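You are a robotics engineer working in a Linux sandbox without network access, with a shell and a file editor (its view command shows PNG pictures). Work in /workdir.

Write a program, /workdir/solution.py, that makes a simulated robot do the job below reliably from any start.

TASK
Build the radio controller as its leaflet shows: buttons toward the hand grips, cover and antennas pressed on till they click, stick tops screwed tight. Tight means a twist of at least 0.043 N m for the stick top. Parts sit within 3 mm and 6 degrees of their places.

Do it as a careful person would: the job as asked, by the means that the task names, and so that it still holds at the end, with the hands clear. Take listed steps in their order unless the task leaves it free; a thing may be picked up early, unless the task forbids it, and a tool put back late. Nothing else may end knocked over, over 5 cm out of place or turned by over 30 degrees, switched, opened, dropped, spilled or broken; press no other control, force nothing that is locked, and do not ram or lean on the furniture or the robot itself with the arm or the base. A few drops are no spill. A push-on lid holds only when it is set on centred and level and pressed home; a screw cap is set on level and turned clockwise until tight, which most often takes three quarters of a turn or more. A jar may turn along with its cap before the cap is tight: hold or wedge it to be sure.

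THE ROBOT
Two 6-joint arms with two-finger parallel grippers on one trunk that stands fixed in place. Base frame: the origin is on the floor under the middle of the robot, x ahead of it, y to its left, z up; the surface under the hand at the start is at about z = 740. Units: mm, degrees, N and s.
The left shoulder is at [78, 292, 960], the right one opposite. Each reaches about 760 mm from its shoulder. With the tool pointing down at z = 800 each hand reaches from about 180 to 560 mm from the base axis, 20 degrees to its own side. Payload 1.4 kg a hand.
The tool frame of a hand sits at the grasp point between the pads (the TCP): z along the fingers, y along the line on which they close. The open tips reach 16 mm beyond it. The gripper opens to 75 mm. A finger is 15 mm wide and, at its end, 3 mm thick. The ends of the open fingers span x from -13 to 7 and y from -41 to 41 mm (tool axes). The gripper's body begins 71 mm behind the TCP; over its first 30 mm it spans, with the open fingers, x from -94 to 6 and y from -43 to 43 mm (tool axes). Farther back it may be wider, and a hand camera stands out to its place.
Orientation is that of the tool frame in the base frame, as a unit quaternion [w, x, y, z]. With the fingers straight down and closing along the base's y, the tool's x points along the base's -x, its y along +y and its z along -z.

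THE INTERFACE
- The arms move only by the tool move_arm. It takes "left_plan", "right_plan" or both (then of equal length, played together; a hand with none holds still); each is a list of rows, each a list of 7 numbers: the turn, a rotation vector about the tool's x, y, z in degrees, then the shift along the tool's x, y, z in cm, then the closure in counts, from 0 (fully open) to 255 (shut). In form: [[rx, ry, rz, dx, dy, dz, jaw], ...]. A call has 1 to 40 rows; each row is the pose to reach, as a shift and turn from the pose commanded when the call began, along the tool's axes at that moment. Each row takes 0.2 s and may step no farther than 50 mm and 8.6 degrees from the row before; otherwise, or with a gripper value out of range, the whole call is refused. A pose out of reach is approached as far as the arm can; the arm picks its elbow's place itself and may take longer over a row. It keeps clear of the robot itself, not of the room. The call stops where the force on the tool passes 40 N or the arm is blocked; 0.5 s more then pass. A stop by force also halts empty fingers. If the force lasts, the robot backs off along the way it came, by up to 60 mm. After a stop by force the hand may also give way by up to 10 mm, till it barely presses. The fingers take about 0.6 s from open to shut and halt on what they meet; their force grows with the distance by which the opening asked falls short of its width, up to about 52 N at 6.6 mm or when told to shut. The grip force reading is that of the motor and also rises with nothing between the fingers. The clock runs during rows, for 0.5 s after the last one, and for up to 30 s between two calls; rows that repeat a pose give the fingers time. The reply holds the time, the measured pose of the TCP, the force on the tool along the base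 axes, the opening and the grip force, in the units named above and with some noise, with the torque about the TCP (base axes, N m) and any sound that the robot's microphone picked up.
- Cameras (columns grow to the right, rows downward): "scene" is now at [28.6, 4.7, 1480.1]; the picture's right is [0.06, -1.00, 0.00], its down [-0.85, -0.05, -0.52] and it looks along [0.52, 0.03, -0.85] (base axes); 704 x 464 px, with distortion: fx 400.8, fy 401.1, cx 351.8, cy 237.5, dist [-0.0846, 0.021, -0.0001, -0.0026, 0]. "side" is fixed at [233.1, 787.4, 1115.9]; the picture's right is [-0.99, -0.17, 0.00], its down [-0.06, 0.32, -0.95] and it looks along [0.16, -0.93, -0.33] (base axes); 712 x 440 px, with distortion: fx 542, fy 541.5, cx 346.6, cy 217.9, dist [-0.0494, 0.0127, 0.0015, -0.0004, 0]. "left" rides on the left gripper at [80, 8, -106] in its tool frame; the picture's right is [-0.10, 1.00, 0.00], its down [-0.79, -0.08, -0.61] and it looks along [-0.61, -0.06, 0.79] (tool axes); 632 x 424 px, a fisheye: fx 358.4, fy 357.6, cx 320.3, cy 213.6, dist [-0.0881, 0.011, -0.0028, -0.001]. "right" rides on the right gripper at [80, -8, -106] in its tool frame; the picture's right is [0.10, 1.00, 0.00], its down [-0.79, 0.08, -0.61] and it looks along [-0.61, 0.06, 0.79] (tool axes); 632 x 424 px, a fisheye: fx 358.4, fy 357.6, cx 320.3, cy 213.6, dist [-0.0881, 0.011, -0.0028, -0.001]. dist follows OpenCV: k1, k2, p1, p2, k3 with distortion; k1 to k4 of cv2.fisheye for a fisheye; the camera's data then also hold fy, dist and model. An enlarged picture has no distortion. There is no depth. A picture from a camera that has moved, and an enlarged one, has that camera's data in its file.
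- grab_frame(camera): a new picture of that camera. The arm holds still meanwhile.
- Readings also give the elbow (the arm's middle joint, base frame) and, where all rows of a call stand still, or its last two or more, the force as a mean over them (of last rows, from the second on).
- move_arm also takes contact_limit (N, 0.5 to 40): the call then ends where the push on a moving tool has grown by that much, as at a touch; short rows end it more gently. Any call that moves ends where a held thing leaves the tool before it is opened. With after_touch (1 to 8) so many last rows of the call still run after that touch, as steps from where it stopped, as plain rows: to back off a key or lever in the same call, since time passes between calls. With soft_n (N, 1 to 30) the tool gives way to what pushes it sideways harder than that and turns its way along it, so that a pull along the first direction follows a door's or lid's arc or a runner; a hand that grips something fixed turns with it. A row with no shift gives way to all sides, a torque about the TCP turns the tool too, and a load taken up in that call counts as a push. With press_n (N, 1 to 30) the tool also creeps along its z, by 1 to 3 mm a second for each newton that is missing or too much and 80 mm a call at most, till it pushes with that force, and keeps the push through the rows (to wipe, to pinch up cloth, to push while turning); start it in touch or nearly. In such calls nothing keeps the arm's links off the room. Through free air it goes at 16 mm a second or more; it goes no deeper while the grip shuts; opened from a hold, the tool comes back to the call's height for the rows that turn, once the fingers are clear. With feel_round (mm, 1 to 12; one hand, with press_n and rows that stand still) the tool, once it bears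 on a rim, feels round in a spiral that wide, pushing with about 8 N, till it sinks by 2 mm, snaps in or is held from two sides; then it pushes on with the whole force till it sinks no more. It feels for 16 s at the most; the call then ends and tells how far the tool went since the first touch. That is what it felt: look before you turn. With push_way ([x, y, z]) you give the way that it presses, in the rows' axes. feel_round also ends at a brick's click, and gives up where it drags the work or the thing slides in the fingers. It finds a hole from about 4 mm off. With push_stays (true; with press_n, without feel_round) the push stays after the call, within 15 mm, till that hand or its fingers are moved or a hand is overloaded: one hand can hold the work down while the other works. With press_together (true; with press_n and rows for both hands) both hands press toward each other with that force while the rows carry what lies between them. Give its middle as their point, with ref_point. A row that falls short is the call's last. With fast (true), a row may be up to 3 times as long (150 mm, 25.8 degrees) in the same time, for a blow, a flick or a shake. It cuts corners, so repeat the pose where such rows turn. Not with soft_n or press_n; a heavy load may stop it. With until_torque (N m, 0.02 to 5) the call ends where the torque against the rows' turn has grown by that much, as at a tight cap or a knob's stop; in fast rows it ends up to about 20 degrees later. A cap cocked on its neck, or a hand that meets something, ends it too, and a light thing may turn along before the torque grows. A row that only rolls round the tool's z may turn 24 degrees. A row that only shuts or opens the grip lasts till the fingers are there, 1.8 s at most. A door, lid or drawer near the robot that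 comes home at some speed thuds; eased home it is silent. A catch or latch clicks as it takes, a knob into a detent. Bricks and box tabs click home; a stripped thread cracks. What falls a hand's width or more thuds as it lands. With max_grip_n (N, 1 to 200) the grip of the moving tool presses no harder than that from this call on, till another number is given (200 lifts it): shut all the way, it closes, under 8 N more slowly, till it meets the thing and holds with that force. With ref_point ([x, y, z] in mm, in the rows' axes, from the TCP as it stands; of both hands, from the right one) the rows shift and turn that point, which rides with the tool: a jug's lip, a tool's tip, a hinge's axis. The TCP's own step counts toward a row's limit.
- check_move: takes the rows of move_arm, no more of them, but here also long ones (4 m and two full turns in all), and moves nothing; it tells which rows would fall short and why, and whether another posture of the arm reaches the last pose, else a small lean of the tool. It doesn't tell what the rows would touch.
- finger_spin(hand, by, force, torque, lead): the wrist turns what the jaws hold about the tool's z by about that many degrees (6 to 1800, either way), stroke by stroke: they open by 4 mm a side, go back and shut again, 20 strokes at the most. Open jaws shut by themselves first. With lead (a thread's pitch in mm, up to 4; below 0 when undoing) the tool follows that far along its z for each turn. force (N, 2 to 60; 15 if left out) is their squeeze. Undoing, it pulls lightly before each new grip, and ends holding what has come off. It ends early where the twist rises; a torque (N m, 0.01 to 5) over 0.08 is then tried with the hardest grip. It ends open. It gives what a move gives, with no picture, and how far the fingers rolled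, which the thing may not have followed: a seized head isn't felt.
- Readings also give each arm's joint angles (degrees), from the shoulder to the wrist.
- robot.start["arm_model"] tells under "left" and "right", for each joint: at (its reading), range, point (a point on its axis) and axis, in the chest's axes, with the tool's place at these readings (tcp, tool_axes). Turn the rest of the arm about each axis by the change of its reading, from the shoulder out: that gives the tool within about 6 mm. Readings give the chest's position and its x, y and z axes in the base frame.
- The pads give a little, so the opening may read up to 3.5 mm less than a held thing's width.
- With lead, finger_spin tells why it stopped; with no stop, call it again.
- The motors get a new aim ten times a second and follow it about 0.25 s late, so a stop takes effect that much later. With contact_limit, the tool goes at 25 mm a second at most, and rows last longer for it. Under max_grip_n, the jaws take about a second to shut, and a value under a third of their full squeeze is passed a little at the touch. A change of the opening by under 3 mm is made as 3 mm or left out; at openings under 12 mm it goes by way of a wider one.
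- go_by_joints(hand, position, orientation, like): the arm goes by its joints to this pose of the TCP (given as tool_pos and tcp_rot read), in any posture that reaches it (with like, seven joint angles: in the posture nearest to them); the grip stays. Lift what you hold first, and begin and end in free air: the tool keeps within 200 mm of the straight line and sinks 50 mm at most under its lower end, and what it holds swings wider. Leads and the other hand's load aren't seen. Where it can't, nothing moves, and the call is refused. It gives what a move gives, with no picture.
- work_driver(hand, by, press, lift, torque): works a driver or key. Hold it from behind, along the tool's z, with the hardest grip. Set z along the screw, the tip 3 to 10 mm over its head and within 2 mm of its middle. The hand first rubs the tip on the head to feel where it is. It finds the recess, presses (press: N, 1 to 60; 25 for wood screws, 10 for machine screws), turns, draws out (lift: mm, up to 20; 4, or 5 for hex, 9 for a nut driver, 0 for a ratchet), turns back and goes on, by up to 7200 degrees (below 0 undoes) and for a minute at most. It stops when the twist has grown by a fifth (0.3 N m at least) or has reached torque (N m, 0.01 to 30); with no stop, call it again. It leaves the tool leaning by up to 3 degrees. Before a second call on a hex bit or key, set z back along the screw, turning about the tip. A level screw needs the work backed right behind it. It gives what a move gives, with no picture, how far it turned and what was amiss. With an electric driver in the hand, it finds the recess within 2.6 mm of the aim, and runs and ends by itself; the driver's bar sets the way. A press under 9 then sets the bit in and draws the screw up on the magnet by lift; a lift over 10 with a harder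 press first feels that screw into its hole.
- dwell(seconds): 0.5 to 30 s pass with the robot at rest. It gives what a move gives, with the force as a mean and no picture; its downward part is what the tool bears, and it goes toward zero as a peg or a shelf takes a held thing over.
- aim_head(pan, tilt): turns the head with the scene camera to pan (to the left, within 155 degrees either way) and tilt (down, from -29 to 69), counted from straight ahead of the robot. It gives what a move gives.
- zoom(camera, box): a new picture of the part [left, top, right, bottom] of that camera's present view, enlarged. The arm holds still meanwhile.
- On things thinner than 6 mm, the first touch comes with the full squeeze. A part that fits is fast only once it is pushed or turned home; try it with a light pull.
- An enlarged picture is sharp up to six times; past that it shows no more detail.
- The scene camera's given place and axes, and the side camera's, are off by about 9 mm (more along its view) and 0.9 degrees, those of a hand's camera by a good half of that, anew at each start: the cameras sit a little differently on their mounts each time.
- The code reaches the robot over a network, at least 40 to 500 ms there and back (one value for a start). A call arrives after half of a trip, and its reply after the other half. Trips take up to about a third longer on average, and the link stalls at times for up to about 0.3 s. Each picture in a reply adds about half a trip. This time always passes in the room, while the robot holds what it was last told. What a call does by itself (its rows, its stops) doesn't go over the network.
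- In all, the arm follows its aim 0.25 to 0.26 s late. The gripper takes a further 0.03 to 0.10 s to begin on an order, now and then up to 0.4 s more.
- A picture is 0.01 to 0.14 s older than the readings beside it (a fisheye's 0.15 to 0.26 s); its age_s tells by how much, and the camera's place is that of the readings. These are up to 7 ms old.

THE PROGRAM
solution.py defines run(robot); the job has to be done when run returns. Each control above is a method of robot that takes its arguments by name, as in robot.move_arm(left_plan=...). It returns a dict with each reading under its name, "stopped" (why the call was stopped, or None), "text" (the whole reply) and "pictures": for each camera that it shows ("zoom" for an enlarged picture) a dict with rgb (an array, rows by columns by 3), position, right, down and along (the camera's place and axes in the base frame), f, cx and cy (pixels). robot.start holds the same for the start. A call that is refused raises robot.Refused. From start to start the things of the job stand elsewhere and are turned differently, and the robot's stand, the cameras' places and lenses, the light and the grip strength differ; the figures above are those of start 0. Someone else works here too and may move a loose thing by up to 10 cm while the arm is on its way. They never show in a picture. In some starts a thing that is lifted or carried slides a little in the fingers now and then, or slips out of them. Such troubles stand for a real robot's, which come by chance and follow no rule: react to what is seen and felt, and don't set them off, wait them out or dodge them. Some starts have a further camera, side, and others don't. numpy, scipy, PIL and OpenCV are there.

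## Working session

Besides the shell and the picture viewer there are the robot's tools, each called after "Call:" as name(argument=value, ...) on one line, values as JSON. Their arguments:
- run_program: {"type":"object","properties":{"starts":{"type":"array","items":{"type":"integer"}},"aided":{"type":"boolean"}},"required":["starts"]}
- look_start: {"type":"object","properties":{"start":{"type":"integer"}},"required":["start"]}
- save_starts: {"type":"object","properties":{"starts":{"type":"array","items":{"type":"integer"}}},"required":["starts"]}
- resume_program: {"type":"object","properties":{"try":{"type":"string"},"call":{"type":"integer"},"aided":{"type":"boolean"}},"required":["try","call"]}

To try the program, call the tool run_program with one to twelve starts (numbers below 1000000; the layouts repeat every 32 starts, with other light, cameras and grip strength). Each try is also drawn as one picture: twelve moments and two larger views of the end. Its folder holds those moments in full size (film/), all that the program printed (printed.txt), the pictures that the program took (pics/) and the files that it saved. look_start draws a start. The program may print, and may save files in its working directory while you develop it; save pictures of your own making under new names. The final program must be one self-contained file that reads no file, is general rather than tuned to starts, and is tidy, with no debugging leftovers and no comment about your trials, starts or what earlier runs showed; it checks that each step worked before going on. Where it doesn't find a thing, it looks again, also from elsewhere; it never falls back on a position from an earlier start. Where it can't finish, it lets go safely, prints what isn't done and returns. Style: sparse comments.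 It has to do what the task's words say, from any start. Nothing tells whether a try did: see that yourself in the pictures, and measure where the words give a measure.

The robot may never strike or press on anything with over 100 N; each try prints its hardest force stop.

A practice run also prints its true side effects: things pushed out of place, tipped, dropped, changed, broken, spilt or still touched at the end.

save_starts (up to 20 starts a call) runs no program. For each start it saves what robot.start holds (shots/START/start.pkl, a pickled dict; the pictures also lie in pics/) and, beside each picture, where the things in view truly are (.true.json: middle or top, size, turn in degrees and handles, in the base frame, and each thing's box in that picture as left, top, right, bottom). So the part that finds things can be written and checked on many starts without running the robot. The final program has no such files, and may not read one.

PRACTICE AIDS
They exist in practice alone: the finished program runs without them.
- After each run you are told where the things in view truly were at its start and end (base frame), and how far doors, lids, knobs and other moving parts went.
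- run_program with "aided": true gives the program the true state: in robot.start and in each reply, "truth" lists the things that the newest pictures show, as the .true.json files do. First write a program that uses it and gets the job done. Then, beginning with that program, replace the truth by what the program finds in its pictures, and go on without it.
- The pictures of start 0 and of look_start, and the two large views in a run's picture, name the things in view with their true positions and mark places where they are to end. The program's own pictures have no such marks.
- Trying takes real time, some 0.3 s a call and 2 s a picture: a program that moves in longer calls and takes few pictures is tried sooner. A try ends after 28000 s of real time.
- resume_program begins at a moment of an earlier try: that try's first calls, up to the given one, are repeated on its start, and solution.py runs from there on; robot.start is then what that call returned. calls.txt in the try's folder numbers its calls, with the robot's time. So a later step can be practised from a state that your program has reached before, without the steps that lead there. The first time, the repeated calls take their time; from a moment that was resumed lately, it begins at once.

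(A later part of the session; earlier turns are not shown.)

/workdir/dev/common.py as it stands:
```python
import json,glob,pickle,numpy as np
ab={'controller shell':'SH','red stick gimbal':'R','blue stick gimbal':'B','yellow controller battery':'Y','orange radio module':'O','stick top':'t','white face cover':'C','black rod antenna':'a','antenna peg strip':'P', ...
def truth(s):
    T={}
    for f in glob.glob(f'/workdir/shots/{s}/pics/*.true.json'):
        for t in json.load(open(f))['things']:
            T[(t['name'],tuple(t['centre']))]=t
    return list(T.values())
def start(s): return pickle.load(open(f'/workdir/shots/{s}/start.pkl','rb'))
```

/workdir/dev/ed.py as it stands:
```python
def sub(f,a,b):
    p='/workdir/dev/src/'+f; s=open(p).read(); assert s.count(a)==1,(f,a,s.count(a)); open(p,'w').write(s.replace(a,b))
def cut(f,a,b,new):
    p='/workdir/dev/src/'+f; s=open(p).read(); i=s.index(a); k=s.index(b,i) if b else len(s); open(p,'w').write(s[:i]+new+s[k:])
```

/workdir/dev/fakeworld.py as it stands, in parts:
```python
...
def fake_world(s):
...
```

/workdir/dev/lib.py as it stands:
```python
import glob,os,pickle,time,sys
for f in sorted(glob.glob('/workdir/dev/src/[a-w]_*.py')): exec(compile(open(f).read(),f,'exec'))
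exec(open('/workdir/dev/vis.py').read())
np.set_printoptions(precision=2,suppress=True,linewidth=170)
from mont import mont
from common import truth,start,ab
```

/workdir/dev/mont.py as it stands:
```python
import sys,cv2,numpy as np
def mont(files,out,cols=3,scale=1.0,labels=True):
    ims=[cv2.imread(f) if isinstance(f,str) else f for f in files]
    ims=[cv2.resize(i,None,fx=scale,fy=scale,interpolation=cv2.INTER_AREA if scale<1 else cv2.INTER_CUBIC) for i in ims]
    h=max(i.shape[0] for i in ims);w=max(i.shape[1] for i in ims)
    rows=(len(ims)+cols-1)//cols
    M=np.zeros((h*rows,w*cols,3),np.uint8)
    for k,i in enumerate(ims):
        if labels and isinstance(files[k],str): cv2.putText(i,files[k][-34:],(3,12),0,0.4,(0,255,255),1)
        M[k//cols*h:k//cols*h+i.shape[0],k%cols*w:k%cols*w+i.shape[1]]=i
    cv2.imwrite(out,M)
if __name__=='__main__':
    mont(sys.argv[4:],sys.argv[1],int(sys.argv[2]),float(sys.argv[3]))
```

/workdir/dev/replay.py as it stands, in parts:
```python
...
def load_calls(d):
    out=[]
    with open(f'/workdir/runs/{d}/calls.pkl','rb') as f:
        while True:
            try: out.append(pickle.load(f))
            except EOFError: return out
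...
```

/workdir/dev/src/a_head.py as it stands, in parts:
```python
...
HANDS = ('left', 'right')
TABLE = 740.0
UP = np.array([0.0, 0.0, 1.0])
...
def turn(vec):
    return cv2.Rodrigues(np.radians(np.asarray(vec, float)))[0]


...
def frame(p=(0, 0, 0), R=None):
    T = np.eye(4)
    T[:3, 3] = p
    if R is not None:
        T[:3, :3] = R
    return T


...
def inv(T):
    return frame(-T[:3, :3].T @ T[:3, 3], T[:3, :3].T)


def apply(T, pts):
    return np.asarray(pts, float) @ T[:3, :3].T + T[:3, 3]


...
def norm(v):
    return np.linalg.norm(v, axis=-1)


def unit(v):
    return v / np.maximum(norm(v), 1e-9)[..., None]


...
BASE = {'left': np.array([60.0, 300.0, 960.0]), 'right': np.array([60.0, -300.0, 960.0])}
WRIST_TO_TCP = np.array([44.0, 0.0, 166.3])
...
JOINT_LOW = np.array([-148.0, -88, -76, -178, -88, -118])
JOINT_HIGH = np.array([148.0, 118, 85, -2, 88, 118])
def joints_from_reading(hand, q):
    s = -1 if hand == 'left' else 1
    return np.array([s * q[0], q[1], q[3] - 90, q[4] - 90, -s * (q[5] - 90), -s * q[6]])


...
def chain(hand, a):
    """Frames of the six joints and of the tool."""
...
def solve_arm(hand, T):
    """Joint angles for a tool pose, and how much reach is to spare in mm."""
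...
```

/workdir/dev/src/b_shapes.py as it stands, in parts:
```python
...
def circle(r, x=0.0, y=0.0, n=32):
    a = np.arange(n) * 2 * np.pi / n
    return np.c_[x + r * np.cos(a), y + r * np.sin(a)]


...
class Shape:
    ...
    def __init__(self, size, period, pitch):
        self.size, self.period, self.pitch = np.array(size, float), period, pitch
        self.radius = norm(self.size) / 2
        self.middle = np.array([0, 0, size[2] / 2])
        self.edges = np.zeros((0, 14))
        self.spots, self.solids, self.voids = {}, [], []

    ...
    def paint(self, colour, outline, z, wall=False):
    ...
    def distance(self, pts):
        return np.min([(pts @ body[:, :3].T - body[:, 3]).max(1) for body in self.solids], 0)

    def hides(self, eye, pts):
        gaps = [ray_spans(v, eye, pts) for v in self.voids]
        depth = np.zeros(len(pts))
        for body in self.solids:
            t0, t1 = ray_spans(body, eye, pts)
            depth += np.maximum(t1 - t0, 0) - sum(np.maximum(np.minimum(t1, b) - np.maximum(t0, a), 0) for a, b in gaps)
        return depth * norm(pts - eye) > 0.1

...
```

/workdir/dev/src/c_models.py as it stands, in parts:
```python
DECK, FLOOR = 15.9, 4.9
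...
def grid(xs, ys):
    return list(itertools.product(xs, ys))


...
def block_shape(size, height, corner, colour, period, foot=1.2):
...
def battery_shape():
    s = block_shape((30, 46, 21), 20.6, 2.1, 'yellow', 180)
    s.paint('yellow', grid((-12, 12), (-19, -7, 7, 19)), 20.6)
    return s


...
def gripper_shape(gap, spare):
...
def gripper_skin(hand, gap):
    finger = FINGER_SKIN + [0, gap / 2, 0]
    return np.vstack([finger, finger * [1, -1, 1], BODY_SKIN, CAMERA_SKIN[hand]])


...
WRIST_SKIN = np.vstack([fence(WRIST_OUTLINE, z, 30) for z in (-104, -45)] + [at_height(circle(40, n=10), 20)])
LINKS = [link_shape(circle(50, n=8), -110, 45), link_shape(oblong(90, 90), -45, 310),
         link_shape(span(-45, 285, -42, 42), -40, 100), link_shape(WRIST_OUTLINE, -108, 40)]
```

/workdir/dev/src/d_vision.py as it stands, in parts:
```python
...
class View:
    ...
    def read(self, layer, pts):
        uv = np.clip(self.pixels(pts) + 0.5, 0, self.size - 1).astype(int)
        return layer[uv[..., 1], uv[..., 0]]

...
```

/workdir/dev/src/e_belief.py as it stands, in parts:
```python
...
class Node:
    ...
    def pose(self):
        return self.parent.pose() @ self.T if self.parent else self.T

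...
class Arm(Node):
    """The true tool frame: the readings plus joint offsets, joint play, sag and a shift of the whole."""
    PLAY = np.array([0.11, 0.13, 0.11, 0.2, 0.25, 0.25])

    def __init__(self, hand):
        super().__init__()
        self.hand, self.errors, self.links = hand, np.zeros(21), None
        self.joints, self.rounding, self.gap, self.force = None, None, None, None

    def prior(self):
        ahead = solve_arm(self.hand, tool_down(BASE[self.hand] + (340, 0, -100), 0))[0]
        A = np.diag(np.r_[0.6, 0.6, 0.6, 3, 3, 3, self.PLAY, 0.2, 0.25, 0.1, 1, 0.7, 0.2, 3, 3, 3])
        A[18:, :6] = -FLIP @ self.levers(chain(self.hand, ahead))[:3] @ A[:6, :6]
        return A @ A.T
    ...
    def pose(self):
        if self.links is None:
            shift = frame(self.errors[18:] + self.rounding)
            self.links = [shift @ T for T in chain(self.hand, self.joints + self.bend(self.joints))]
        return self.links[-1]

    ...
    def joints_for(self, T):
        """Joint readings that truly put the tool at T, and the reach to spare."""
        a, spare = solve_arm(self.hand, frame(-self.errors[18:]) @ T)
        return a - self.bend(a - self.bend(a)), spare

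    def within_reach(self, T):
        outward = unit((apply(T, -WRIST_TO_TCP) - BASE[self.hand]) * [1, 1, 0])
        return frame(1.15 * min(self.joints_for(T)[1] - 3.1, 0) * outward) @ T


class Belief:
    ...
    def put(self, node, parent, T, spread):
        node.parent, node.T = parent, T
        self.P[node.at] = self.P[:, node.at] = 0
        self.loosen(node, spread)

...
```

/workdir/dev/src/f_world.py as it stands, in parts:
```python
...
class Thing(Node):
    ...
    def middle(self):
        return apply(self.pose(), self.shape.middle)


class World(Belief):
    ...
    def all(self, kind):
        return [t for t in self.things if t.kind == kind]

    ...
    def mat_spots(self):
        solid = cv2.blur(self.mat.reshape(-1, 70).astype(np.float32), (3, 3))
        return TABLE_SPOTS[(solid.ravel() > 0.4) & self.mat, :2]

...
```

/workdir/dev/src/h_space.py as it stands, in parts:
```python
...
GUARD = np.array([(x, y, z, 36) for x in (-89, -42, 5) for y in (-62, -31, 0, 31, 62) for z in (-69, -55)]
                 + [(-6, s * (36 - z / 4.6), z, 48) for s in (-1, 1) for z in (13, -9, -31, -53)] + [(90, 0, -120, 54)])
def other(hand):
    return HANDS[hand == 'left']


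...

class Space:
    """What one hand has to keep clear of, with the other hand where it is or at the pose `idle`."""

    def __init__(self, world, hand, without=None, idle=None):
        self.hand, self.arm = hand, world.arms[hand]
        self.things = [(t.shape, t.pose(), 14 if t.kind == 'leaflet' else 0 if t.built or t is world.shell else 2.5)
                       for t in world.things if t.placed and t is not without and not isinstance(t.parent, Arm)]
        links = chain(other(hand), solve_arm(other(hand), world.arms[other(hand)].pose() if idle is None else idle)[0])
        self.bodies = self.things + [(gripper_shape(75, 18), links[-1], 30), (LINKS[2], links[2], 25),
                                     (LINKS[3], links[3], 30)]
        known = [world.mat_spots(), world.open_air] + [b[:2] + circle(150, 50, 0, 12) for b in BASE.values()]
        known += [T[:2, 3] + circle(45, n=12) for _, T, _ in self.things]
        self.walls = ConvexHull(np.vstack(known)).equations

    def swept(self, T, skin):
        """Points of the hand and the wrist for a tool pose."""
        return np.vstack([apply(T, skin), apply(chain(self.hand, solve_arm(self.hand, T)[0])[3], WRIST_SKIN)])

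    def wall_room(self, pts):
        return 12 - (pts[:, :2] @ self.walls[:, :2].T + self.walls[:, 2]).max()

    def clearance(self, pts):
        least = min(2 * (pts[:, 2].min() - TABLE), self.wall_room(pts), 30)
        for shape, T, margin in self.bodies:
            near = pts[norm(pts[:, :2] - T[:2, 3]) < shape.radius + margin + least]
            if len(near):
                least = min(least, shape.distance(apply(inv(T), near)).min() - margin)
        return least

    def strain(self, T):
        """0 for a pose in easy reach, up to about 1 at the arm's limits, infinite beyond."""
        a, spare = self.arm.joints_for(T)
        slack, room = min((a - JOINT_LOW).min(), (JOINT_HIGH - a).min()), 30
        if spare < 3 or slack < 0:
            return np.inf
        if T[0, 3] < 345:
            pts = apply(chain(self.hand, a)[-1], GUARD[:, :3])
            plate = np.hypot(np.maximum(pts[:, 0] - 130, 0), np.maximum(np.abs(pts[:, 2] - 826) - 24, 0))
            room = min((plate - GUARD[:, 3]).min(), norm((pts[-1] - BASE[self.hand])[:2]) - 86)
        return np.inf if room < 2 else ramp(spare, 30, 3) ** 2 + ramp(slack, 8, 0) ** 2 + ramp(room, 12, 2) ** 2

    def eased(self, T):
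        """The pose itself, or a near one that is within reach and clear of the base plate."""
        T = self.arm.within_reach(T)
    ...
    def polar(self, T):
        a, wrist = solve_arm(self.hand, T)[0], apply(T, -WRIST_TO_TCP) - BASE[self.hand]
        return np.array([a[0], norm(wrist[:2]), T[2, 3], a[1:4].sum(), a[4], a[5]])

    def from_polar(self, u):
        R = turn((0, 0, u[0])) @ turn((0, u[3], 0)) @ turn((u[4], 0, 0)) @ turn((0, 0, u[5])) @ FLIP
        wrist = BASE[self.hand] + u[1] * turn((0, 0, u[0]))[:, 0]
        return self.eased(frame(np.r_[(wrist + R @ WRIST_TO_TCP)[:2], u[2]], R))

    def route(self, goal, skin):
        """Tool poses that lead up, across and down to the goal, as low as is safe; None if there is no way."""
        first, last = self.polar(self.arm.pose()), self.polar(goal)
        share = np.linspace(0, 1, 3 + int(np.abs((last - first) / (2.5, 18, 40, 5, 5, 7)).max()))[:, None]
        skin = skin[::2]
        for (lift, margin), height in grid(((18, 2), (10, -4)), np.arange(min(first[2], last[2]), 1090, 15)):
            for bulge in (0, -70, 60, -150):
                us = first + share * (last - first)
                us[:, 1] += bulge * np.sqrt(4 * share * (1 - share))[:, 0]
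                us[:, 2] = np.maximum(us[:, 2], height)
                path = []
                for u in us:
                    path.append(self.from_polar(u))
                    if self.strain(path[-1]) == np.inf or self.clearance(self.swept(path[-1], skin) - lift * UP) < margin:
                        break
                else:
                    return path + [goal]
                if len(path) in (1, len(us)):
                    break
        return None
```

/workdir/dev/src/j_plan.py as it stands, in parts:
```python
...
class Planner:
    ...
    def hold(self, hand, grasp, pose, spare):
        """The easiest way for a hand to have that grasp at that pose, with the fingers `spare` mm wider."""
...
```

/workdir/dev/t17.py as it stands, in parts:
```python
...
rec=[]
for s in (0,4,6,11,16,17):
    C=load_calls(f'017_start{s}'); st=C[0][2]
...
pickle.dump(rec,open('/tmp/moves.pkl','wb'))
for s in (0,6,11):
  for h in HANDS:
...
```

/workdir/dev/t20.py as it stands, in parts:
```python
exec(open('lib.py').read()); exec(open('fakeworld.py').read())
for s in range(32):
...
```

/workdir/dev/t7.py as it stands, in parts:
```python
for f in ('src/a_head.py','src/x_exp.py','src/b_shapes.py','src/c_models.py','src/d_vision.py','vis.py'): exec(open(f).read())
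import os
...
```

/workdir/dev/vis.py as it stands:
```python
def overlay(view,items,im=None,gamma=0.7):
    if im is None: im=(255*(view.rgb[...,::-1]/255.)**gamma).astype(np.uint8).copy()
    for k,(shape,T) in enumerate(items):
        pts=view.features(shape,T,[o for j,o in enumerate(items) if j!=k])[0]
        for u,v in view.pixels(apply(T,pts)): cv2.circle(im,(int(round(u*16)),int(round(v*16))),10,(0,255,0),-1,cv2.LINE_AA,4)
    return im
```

```bash
cd /workdir/dev; cat > t25.py <<'E'
exec(open('lib.py').read()); exec(open('fakeworld.py').read())
SE=[('red',(-46,0,FLOOR)),('blue',(46,0,FLOOR)),('battery',(0,0,FLOOR)),('module',(0,43,FLOOR)),('cover',(0,0,DECK)),('top',(-46,0,41)),('top',(46,0,41))]
for s,kk in ((1,4),(8,4),(13,4),(28,4),(28,2),(28,5),(2,0),(7,3),(12,2),(18,3),(20,6),(26,1)):
    w=fake_world(s)
    for i,(k,p) in enumerate(SE):
        t=min([t for t in w.all(k) if not t.built],key=lambda t:min(norm(t.middle()-b) for b in BASE.values()))
        if i==kk: break
        w.put(t,w.shell,frame(p),np.eye(6)); t.built=True
    P=Planner(w,t); res=[]; names=[x.kind for x in w.things if x.placed and x is not t]+['og','ol2','ol3']
    for hand,g in P.ways:
        sp=P.spaces[hand]
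        for tw in P.twists:
            T=t.pose()@tw@g.T; a,spare=sp.arm.joints_for(T); slack=min((a-JOINT_LOW).min(),(JOINT_HIGH-a).min())
            if slack<-5 or spare<-40: continue
            pts=apply(T,GUARD[:,:3]); plate=(np.hypot(np.maximum(pts[:,0]-130,0),np.maximum(np.abs(pts[:,2]-826)-24,0))-GUARD[:,3]).min()
            m=dict(spare=spare-3,slack=slack,plate=plate-2,base=norm((pts[-1]-BASE[hand])[:2])-88)
            pts=sp.swept(T,gripper_skin(hand,g.width+10)); pts=np.vstack([pts,pts+45*UP]); m['wall']=sp.wall_room(pts); m['table']=pts[:,2].min()-TABLE
            for i,(n,(sh,X,mg)) in enumerate(zip(names,sp.bodies)): m[n+str(i)]=sh.distance(apply(inv(X),pts)).min()-mg
            res.append((min(m.values()),hand,g.tilt,g.width,{k:round(v) for k,v in m.items() if v<1}))
    res.sort(key=lambda r:-r[0]); print('L',s,t.kind,'seat',min(P.hold(h,g,w.shell.pose()@frame(p),3).cost for h,g in P.ways).__round__(1))
    for h in HANDS:
        for r in [r for r in res if r[1]==h][:2]: print('    ',*r[1:])
E
python3 t25.py; sed -i 's/for s in (0,4,6,11,16,17):/for s in (0,4,6,11,16,17,9,3):/; s/for s in (0,6,11):/for s in (9,):/' t17.py; python3 t17.py | head -12; grep -h "approached\|out of reach" ../runs/01[0-6]*/log.txt | cut -c1-330 | sort -u | head -3
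```

```text
L 1 cover seat 0.9
     left 23 58 {'plate': -7}
     left 30 58 {'plate': -7}
     right -30 58 {'plate': -7}
     right -24 58 {'plate': -7}
L 8 cover seat 0.9
     right 54 58 {'plate': -7}
     right 51 58 {'plate': -7}
L 13 cover seat 0.9
     left 58 58 {'plate': -25, 'table': -9, 'og11': -15}
     left 62 58 {'plate': -26, 'table': -21, 'og11': -13}
     right -30 58 {'plate': -7}
     right -24 58 {'plate': -8}
L 28 cover seat 0.9
     left 58 58 {'plate': -9, 'table': -9}
     left 54 58 {'plate': -10}
     right -30 58 {'plate': -10}
     right -24 58 {'plate': -10}
L 28 battery seat 0.9
     right 62 46 {'slack': 0, 'plate': -30, 'table': -13, 'strip5': -5}
     right 58 46 {'plate': -32, 'table': -1, 'strip5': -3}
L 28 top seat 0.1
     left 54 15 {'spare': -9, 'slack': 0, 'plate': -30, 'og11': -18}
     left 58 15 {'plate': -30, 'table': -10, 'og11': -17}
     right -24 15 {'antenna8': -5}
     right -24 15 {'wall': -4, 'antenna8': -5}
L 2 red seat 0.9
     left -35 40 {'plate': -9, 'blue2': -4}
     left -30 40 {'plate': -9, 'blue2': -1}
     right 62 40 {'plate': -15, 'table': -13, 'cover1': -8}
     right 58 40 {'plate': -16, 'table': -1, 'cover1': -6}
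L 7 module seat 0.2
     right 62 14 {'spare': -13, 'slack': 0, 'table': -8, 'strip5': -4, 'antenna6': -5}
     right 62 14 {'spare': -14, 'slack': 0, 'table': -12, 'strip5': -6, 'antenna6': -3}
L 12 battery seat 0.9
     left 58 30 {'table': -1}
     left 54 30 {'spare': -9, 'slack': 0}
     right 58 46 {'spare': -2, 'table': -1, 'cover1': -5}
     right 54 46 {'spare': -13, 'slack': 0, 'cover1': -6, 'antenna6': 0}
L 18 module seat 0.2
     left 62 44 {'spare': -23, 'slack': 0, 'table': -8}
     left 62 44 {'spare': -24, 'slack': 0, 'table': -12}
     right 54 14 {'antenna6': -2}
     right 51 14 {'antenna6': -3}
L 20 top seat 0.1
     left 58 15 {'spare': -17, 'slack': 0, 'table': -10}
     left 62 15 {'spare': -14, 'slack': 0, 'table': -21, 'leaflet10': -11}
     right 58 15 {'spare': -8, 'slack': 0, 'table': -10, 'strip6': -5}
     right 58 15 {'spare': 1, 'table': -10, 'strip6': -6, 'antenna8': -5}
L 26 blue seat 0.9
     left 54 40 {'antenna7': -2}
     left 51 40 {'antenna7': -3}
     right 58 40 {'spare': 0, 'table': -1, 'antenna7': -3}
     right 54 40 {'spare': -10, 'slack': 0, 'antenna7': -2}
9 left
   58 [-0.12 -0.48 -0.12 -0.25  0.45 -0.25] cart [2.74 0.59 2.88] 67
   116 [ 0.26 -0.38 -0.18  0.17 -0.3   0.23] cart [1.68 0.75 3.84] 24
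   145 [ 0.13 -0.37 -0.01  0.19  0.11 -0.15] cart [1.08 1.47 3.49] 26
   180 [ 0.23 -0.5   0.46 -0.1  -0.42 -0.44] cart [-0.65  1.14  1.4 ] 143
   191 [ 0.05  0.36  0.36 -0.5  -0.1  -0.18] cart [-0.58  0.51 -3.96] 93
   239 [0.25 0.03 0.49 0.51 0.05 0.22] cart [-3.53  3.46 -4.09] 7
   344 [-0.23  0.15 -0.17  0.52  0.39 -0.11] cart [-1.78 -0.63 -0.67] 109
   511 [ 0.06  0.4  -0.18  0.76 -0.13 -0.17] cart [-1.98  1.34 -2.23] 190
9 right
   195 [ 0.03  0.03 -0.31  0.33  0.55 -0.  ] cart [-1.28  1.34  1.25] 38
   212 [ 0.43  0.62 -0.23 -0.39 -0.15 -0.09] cart [ 2.29  1.89 -1.63] 169
[117] NOTE move_arm ["right hand out of reach, approached as far as the arm can: row 28 (row 28: the arm would meet the robot's body; short by 8.0 mm and 1.0 degrees)"]
[119] NOTE move_arm ["right hand out of reach, approached as far as the arm can: row 4 (row 4: the arm would meet the robot's body; short by 5.0 mm and 0.0 degrees)"]
[121] NOTE move_arm ["right hand out of reach, approached as far as the arm can: row 2 (row 2: the arm would meet the robot's body; short by 8.0 mm and 0.0 degrees)"]
```

```bash
cd /workdir/dev; cat > t26.py <<'E'
# in-hand pose of the held part from truth, per call
exec(open('lib.py').read()); exec(open('replay.py').read())
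for d in sys.argv[1:]:
    C=load_calls(d); ref=None; t0=0
    for k,(n,a,r) in enumerate(C):
        if n!='move_arm' or isinstance(r,str): continue
        h='left' if 'left_plan' in a else 'right'; T=chain(h,joints_from_reading(h,r[h+'_joint angles']))[-1]
        if a[h+'_plan'][-1][6]<255 or a.get('max_grip_n',200)<200: ref=None if a[h+'_plan'][-1][6]<255 else 'x'; continue
        if isinstance(ref,str): continue
        c=[t for t in r['truth'] if t['name'] in ab and ab[t['name']] not in('SH','P','L')]
        if ref is None:
            t=min(c,key=lambda t:norm((t['centre']-T[:3,3])[:2])); name=t['name']; t0=r['t']
        c=[t for t in c if t['name']==name]
        if not c: continue
        t=min(c,key=lambda t:norm(t['centre']-T[:3,3])); p=apply(inv(T),t['centre'])
        if ref is not None and (norm(p-ref)>4.5 or r['stopped']): print(d,k,name,f"dt {r['t']-t0:.1f} rows {len(a[h+'_plan'])}",p-ref,t['centre'],t.get('size'),{x:t[x] for x in t if 'tilt' in x or 'up' in x},(r['stopped'] or '')[:18],'tcp',T[:3,3])
        ref=p
        if r['stopped']: ref='x'
E
python3 t26.py 017_start9 017_start3; grep -h stroke ../runs/017_start*/log.txt | awk '{if ($5<0.35 && $4>0.07) t=t" "$4; else if ($4>0.055) f=f" "$4"/"$5} END {print "tight:",t; print "free:",f}'; python3 -c "
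exec(open('replay.py').read()); import pickle
print(load_calls('017_start14')[-1][2]['truth'][1])"
```

```text
017_start9 58 red stick gimbal dt 6.4 rows 17 [ 4.68 -2.78 -0.48] [459.0, 255.0, 799.0] [40.0, 40.0, 45.0] {'tilt': 1}  tcp [457.34 253.75 802.65]
017_start9 81 blue stick gimbal dt 1.9 rows 5 [ 4.12  0.48 20.63] [290.0, 279.0, 763.0] [40.0, 40.0, 45.0] {'tilt': 2} stopped in row 5 ( tcp [291.34 279.86 788.54]
017_start9 128 yellow controller battery dt 7.0 rows 20 [-3.65  4.62 -8.25] [420.0, 224.0, 789.0] [30.0, 46.0, 21.0] {'tilt': 1}  tcp [416.01 223.3  810.65]
017_start9 164 orange radio module dt 5.7 rows 14 [-5.13 -7.04 -2.68] [444.0, 193.0, 791.0] [44.0, 14.0, 26.0] {'tilt': 1}  tcp [437.8  197.39 813.61]
017_start9 190 white face cover dt 5.8 rows 12 [ 7.28  9.58 20.25] [382.0, 68.0, 747.0] [148.0, 58.0, 14.0] {'tilt': 0} stopped in row 11  tcp [395.12  56.3  781.55]
017_start9 252 stick top dt 5.4 rows 13 [-5.8   0.5  -1.91] [456.0, 252.0, 819.0] [15.0, 15.0, 17.0] {'tilt': 0}  tcp [457.94 245.05 835.53]
017_start9 374 stick top dt 7.3 rows 22 [1.08 4.87 3.5 ] [383.0, 204.0, 820.0] [15.0, 15.0, 17.0] {'tilt': 1}  tcp [377.74 203.55 831.34]
017_start3 47 red stick gimbal dt 4.7 rows 12 [7.15 0.99 0.49] [303.0, 55.0, 799.0] [40.0, 40.0, 45.0] {'tilt': 0}  tcp [300.43  49.86 805.14]
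017_start3 72 blue stick gimbal dt 6.5 rows 21 [-5.55 -1.68  0.57] [314.0, 147.0, 800.0] [40.0, 40.0, 45.0] {'tilt': 0}  tcp [312.85 140.19 805.23]
017_start3 99 yellow controller battery dt 6.8 rows 22 [ 8.48  5.18 -8.34] [318.0, -43.0, 769.0] [30.0, 46.0, 21.0] {'tilt': 0}  tcp [314.87 -40.14 793.59]
017_start3 116 yellow controller battery dt 5.9 rows 18 [18.18  1.53 -1.67] [292.0, 54.0, 794.0] [30.0, 46.0, 21.0] {'tilt': 10}  tcp [285.96  69.55 809.36]
017_start3 155 yellow controller battery dt 44.0 rows 22 [-22.66  -0.16  -1.24] [302.0, -3.0, 772.0] [30.0, 46.0, 21.0] {'tilt': 1}  tcp [295.98   6.94 790.34]
017_start3 169 yellow controller battery dt 1.6 rows 5 [ 0.78  3.71 23.16] [297.0, -3.0, 750.0] [30.0, 46.0, 21.0] {'tilt': 0} stopped in row 5 ( tcp [295.35 -11.77 791.9 ]
017_start3 183 yellow controller battery dt 6.0 rows 18 [ 3.86 -6.63 -1.46] [315.0, 133.0, 788.0] [30.0, 46.0, 21.0] {'tilt': 0}  tcp [313.59 131.69 804.44]
017_start3 209 orange radio module dt 6.6 rows 21 [10.4  -3.79 -3.31] [272.0, 137.0, 791.0] [44.0, 14.0, 26.0] {'tilt': 1}  tcp [270.22 133.74 811.25]
tight:  0.148 0.112 0.131 0.098 0.12 0.15 0.09 0.129 0.182 0.12 0.122 0.153 0.081 0.08 0.108 0.169
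free:  0.057/1.36 0.067/0.59 0.064/-0.19 0.066/0.57 0.061/0.24 0.058/3.65 0.056/3.39 0.07/-0.23 0.06/0.29
{'name': 'red stick gimbal', 'centre': [465.0, 110.0, 769.0], 'size': [40.0, 40.0, 45.0], 'yaw': -48.0, 'tilt': 27, 'foot_top_z': [739.0, 798.0]}
```

```bash
cd /workdir/dev; cp -r src /tmp/src_017
python3 - <<'E'
from ed import *
sub('c_models.py',"""    s = block_shape((30, 46, 21), 20.6, 2.1, 'yellow', 180)
    s.paint('yellow', grid((-12, 12), (-19, -7, 7, 19)), 20.6)""","""    s = block_shape((46, 30, 21), 20.6, 2.1, 'yellow', 180)
    s.paint('yellow', grid((-19, -7, 7, 19), (-12, 12)), 20.6)""")
sub('b_shapes.py',"""    def hides(self, eye, pts):""","""    def box_distance(self, pts):
        return (np.abs(pts - self.middle) - self.size / 2).max(1)

    def skin(self):
        \"\"\"Points all over the thing's bounding box.\"\"\"
        pts = np.array(list(itertools.product(*(np.linspace(-d, d, 2 + int(d / 6)) for d in self.size / 2)))) + self.middle
        return pts[self.box_distance(pts) > -1]

    def heights(self, T):
        return apply(T, self.edges[:, :3])[:, 2]

    def hides(self, eye, pts):""")
sub('b_shapes.py',"""        self.middle = np.array([0, 0, size[2] / 2])
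""","""        self.middle = np.array([0, 0, size[2] / 2])
        self.lying = frame((0, size[2] / 2, size[1] / 2), turn((90, 0, 0)))
""")
sub('e_belief.py',"""        outward = unit((apply(T, -WRIST_TO_TCP) - BASE[self.hand]) * [1, 1, 0])
        return frame(1.15 * min(self.joints_for(T)[1] - 3.1, 0) * outward) @ T""","""        outward = unit((apply(T, -WRIST_TO_TCP) - BASE[self.hand]) * [1, 1, 0])
        return frame(1.15 * min(self.joints_for(T)[1] - self.SPARE - 0.1, 0) * outward) @ T""")
sub('e_belief.py',"""    PLAY = np.array([0.11, 0.13, 0.11, 0.2, 0.25, 0.25])
""","""    PLAY = np.array([0.11, 0.13, 0.11, 0.2, 0.25, 0.25])
    # Reach that is left unused, as an arm that is stretched straight keeps swinging.
    SPARE = 4.5
""")
cut('h_space.py',"class Space:","    def strain(self","""class Space:
    \"\"\"What one hand has to keep clear of, with the other hand where it is or at the pose `idle`.\"\"\"

    def __init__(self, world, hand, without=(), idle=None):
        self.hand, self.arm = hand, world.arms[hand]
        self.things = [(t.shape, t.pose(), 0 if t.built or t is world.shell else 2.5) for t in world.things
                       if t.placed and t not in without and not isinstance(t.parent, Arm)]
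        links = chain(other(hand), solve_arm(other(hand), world.arms[other(hand)].pose() if idle is None else idle)[0])
        self.tall = [(world.leaflet.shape, world.leaflet.pose(), 14)] * world.leaflet.placed
        known = [world.mat_spots(), world.open_air] + [b[:2] + circle(150, 50, 0, 12) for b in BASE.values()]
        known += [T[:2, 3] + circle(45, n=12) for _, T, _ in self.things + self.tall]
        known += [t.middle()[:2] + circle(30, n=12) for t in without]
        self.tall += [(gripper_shape(75, 18), links[-1], 30), (LINKS[2], links[2], 25), (LINKS[3], links[3], 30)]
        self.walls = ConvexHull(np.vstack(known)).equations

    def swept(self, T, skin):
        \"\"\"Points of the hand and the wrist for a tool pose.\"\"\"
        return np.vstack([apply(T, skin), apply(chain(self.hand, solve_arm(self.hand, T)[0])[3], WRIST_SKIN)])

    def wall_room(self, pts):
        return 12 - (pts[:, :2] @ self.walls[:, :2].T + self.walls[:, 2]).max()

    def room(self, pts, bodies):
        least = min(2 * (pts[:, 2].min() - TABLE), self.wall_room(pts), 30)
        for shape, T, margin in bodies:
            near = pts[norm(pts[:, :2] - apply(T, shape.middle)[:2]) < shape.radius + margin + max(least, 0)]
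            if len(near):
                least = min(least, shape.distance(apply(inv(T), near)).min() - margin)
        return least

    def passes_over(self, pts, height):
        pts = pts[pts[:, 2] < TABLE + 110 + height] - height * UP
        return not len(pts) or pts[:, 2].min() > TABLE and all(
            shape.box_distance(apply(inv(T), pts)).min() > 8 for shape, T, _ in self.things)

""")
sub('h_space.py',"if spare < 3 or slack < 0:","if spare < Arm.SPARE or slack < 0:")
cut('h_space.py',"    def route(self",None,"""    def route(self, goal, skin):
        \"\"\"Tool poses that lead up, across and down to the goal, as low as is safe; None if there is no way.\"\"\"
        first, last = self.polar(self.arm.pose()), self.polar(goal)
        count = 3 + int(np.abs((last - first) / (2.2, 18, 40, 5, 5, 7)).max())
        share, steps = np.linspace(0, 1, count), np.arange(count)
        ends = [self.room(self.swept(T, skin), self.tall) for T in (self.arm.pose(), goal)]
        if ends[1] < -12:
            return None
        for (lift, give, gain), height in grid(((16, 1, 4), (9, 8, 0)), np.arange(min(first[2], last[2]), 1090, 15)):
            needs = np.minimum(np.minimum(ends[0] + gain * steps, ends[1] + gain * steps[::-1]), 3) - give
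            for bulge in (0, -70, 60, -150):
                us = first + share[:, None] * (last - first)
                us[:, 1] += bulge * np.sqrt(4 * share * (1 - share))
                us[:, 2] = np.maximum(us[:, 2], height)
                path = []
                for u, need in zip(us, needs):
                    path.append(self.from_polar(u))
                    pts = self.swept(path[-1], skin)
                    if self.strain(path[-1]) == np.inf or self.room(pts, self.tall) < need or not self.passes_over(pts, lift):
                        break
                else:
                    return path + [goal]
                if len(path) in (1, count):
                    break
        return None
""")
E
grep -n "things\[:-1\]\|leaflet\|world.things" src/[f-k]_*.py | cut -c1-170
```

```text
src/f_world.py:7:          'top': top_shape(), 'leaflet': leaflet_shape()}
src/g_eyes.py:48:        self.leaflet_score = 0.7
src/g_eyes.py:88:                  for t in self.world.things if t.found and t is not thing]
src/g_eyes.py:165:        taken = [t for t in self.world.things if t.found and {t.kind, thing.kind} != {'strip', 'antenna'}]
src/g_eyes.py:197:    def find_leaflet(self, view):
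src/g_eyes.py:198:        world, leaflet = self.world, self.world.all('leaflet')[0]
src/g_eyes.py:201:        for sign, spots in zip((1, -1), leaflet.shape.spots.values()):
src/g_eyes.py:204:        if scores.max() > self.leaflet_score:
src/g_eyes.py:205:            self.leaflet_score = scores.max()
src/g_eyes.py:207:            world.stand(leaflet, flat(*best[:2, 3], yaw_of(best)), 12, 3)
src/g_eyes.py:208:            self.track(view, leaflet)
src/g_eyes.py:219:        for thing in world.things[:-1]:
src/g_eyes.py:225:        for thing in world.things[:-1]:
src/g_eyes.py:232:                self.find_leaflet(view)
src/h_space.py:31:        self.things = [(t.shape, t.pose(), 0 if t.built or t is world.shell else 2.5) for t in world.things
src/h_space.py:34:        self.tall = [(world.leaflet.shape, world.leaflet.pose(), 14)] * world.leaflet.placed
src/k_job.py:30:        world, landmarks = self.world, self.world.things[:2]
src/k_job.py:40:            if camera != 'side' or not all(t.found for t in world.things):
src/k_job.py:42:        self.seek(world.things[:-1])
src/k_job.py:86:        before = [t.middle() for t in world.things]
src/k_job.py:88:        if not part.found or max(norm(t.middle() - p) for t, p in zip(world.things, before)) > 12:
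```

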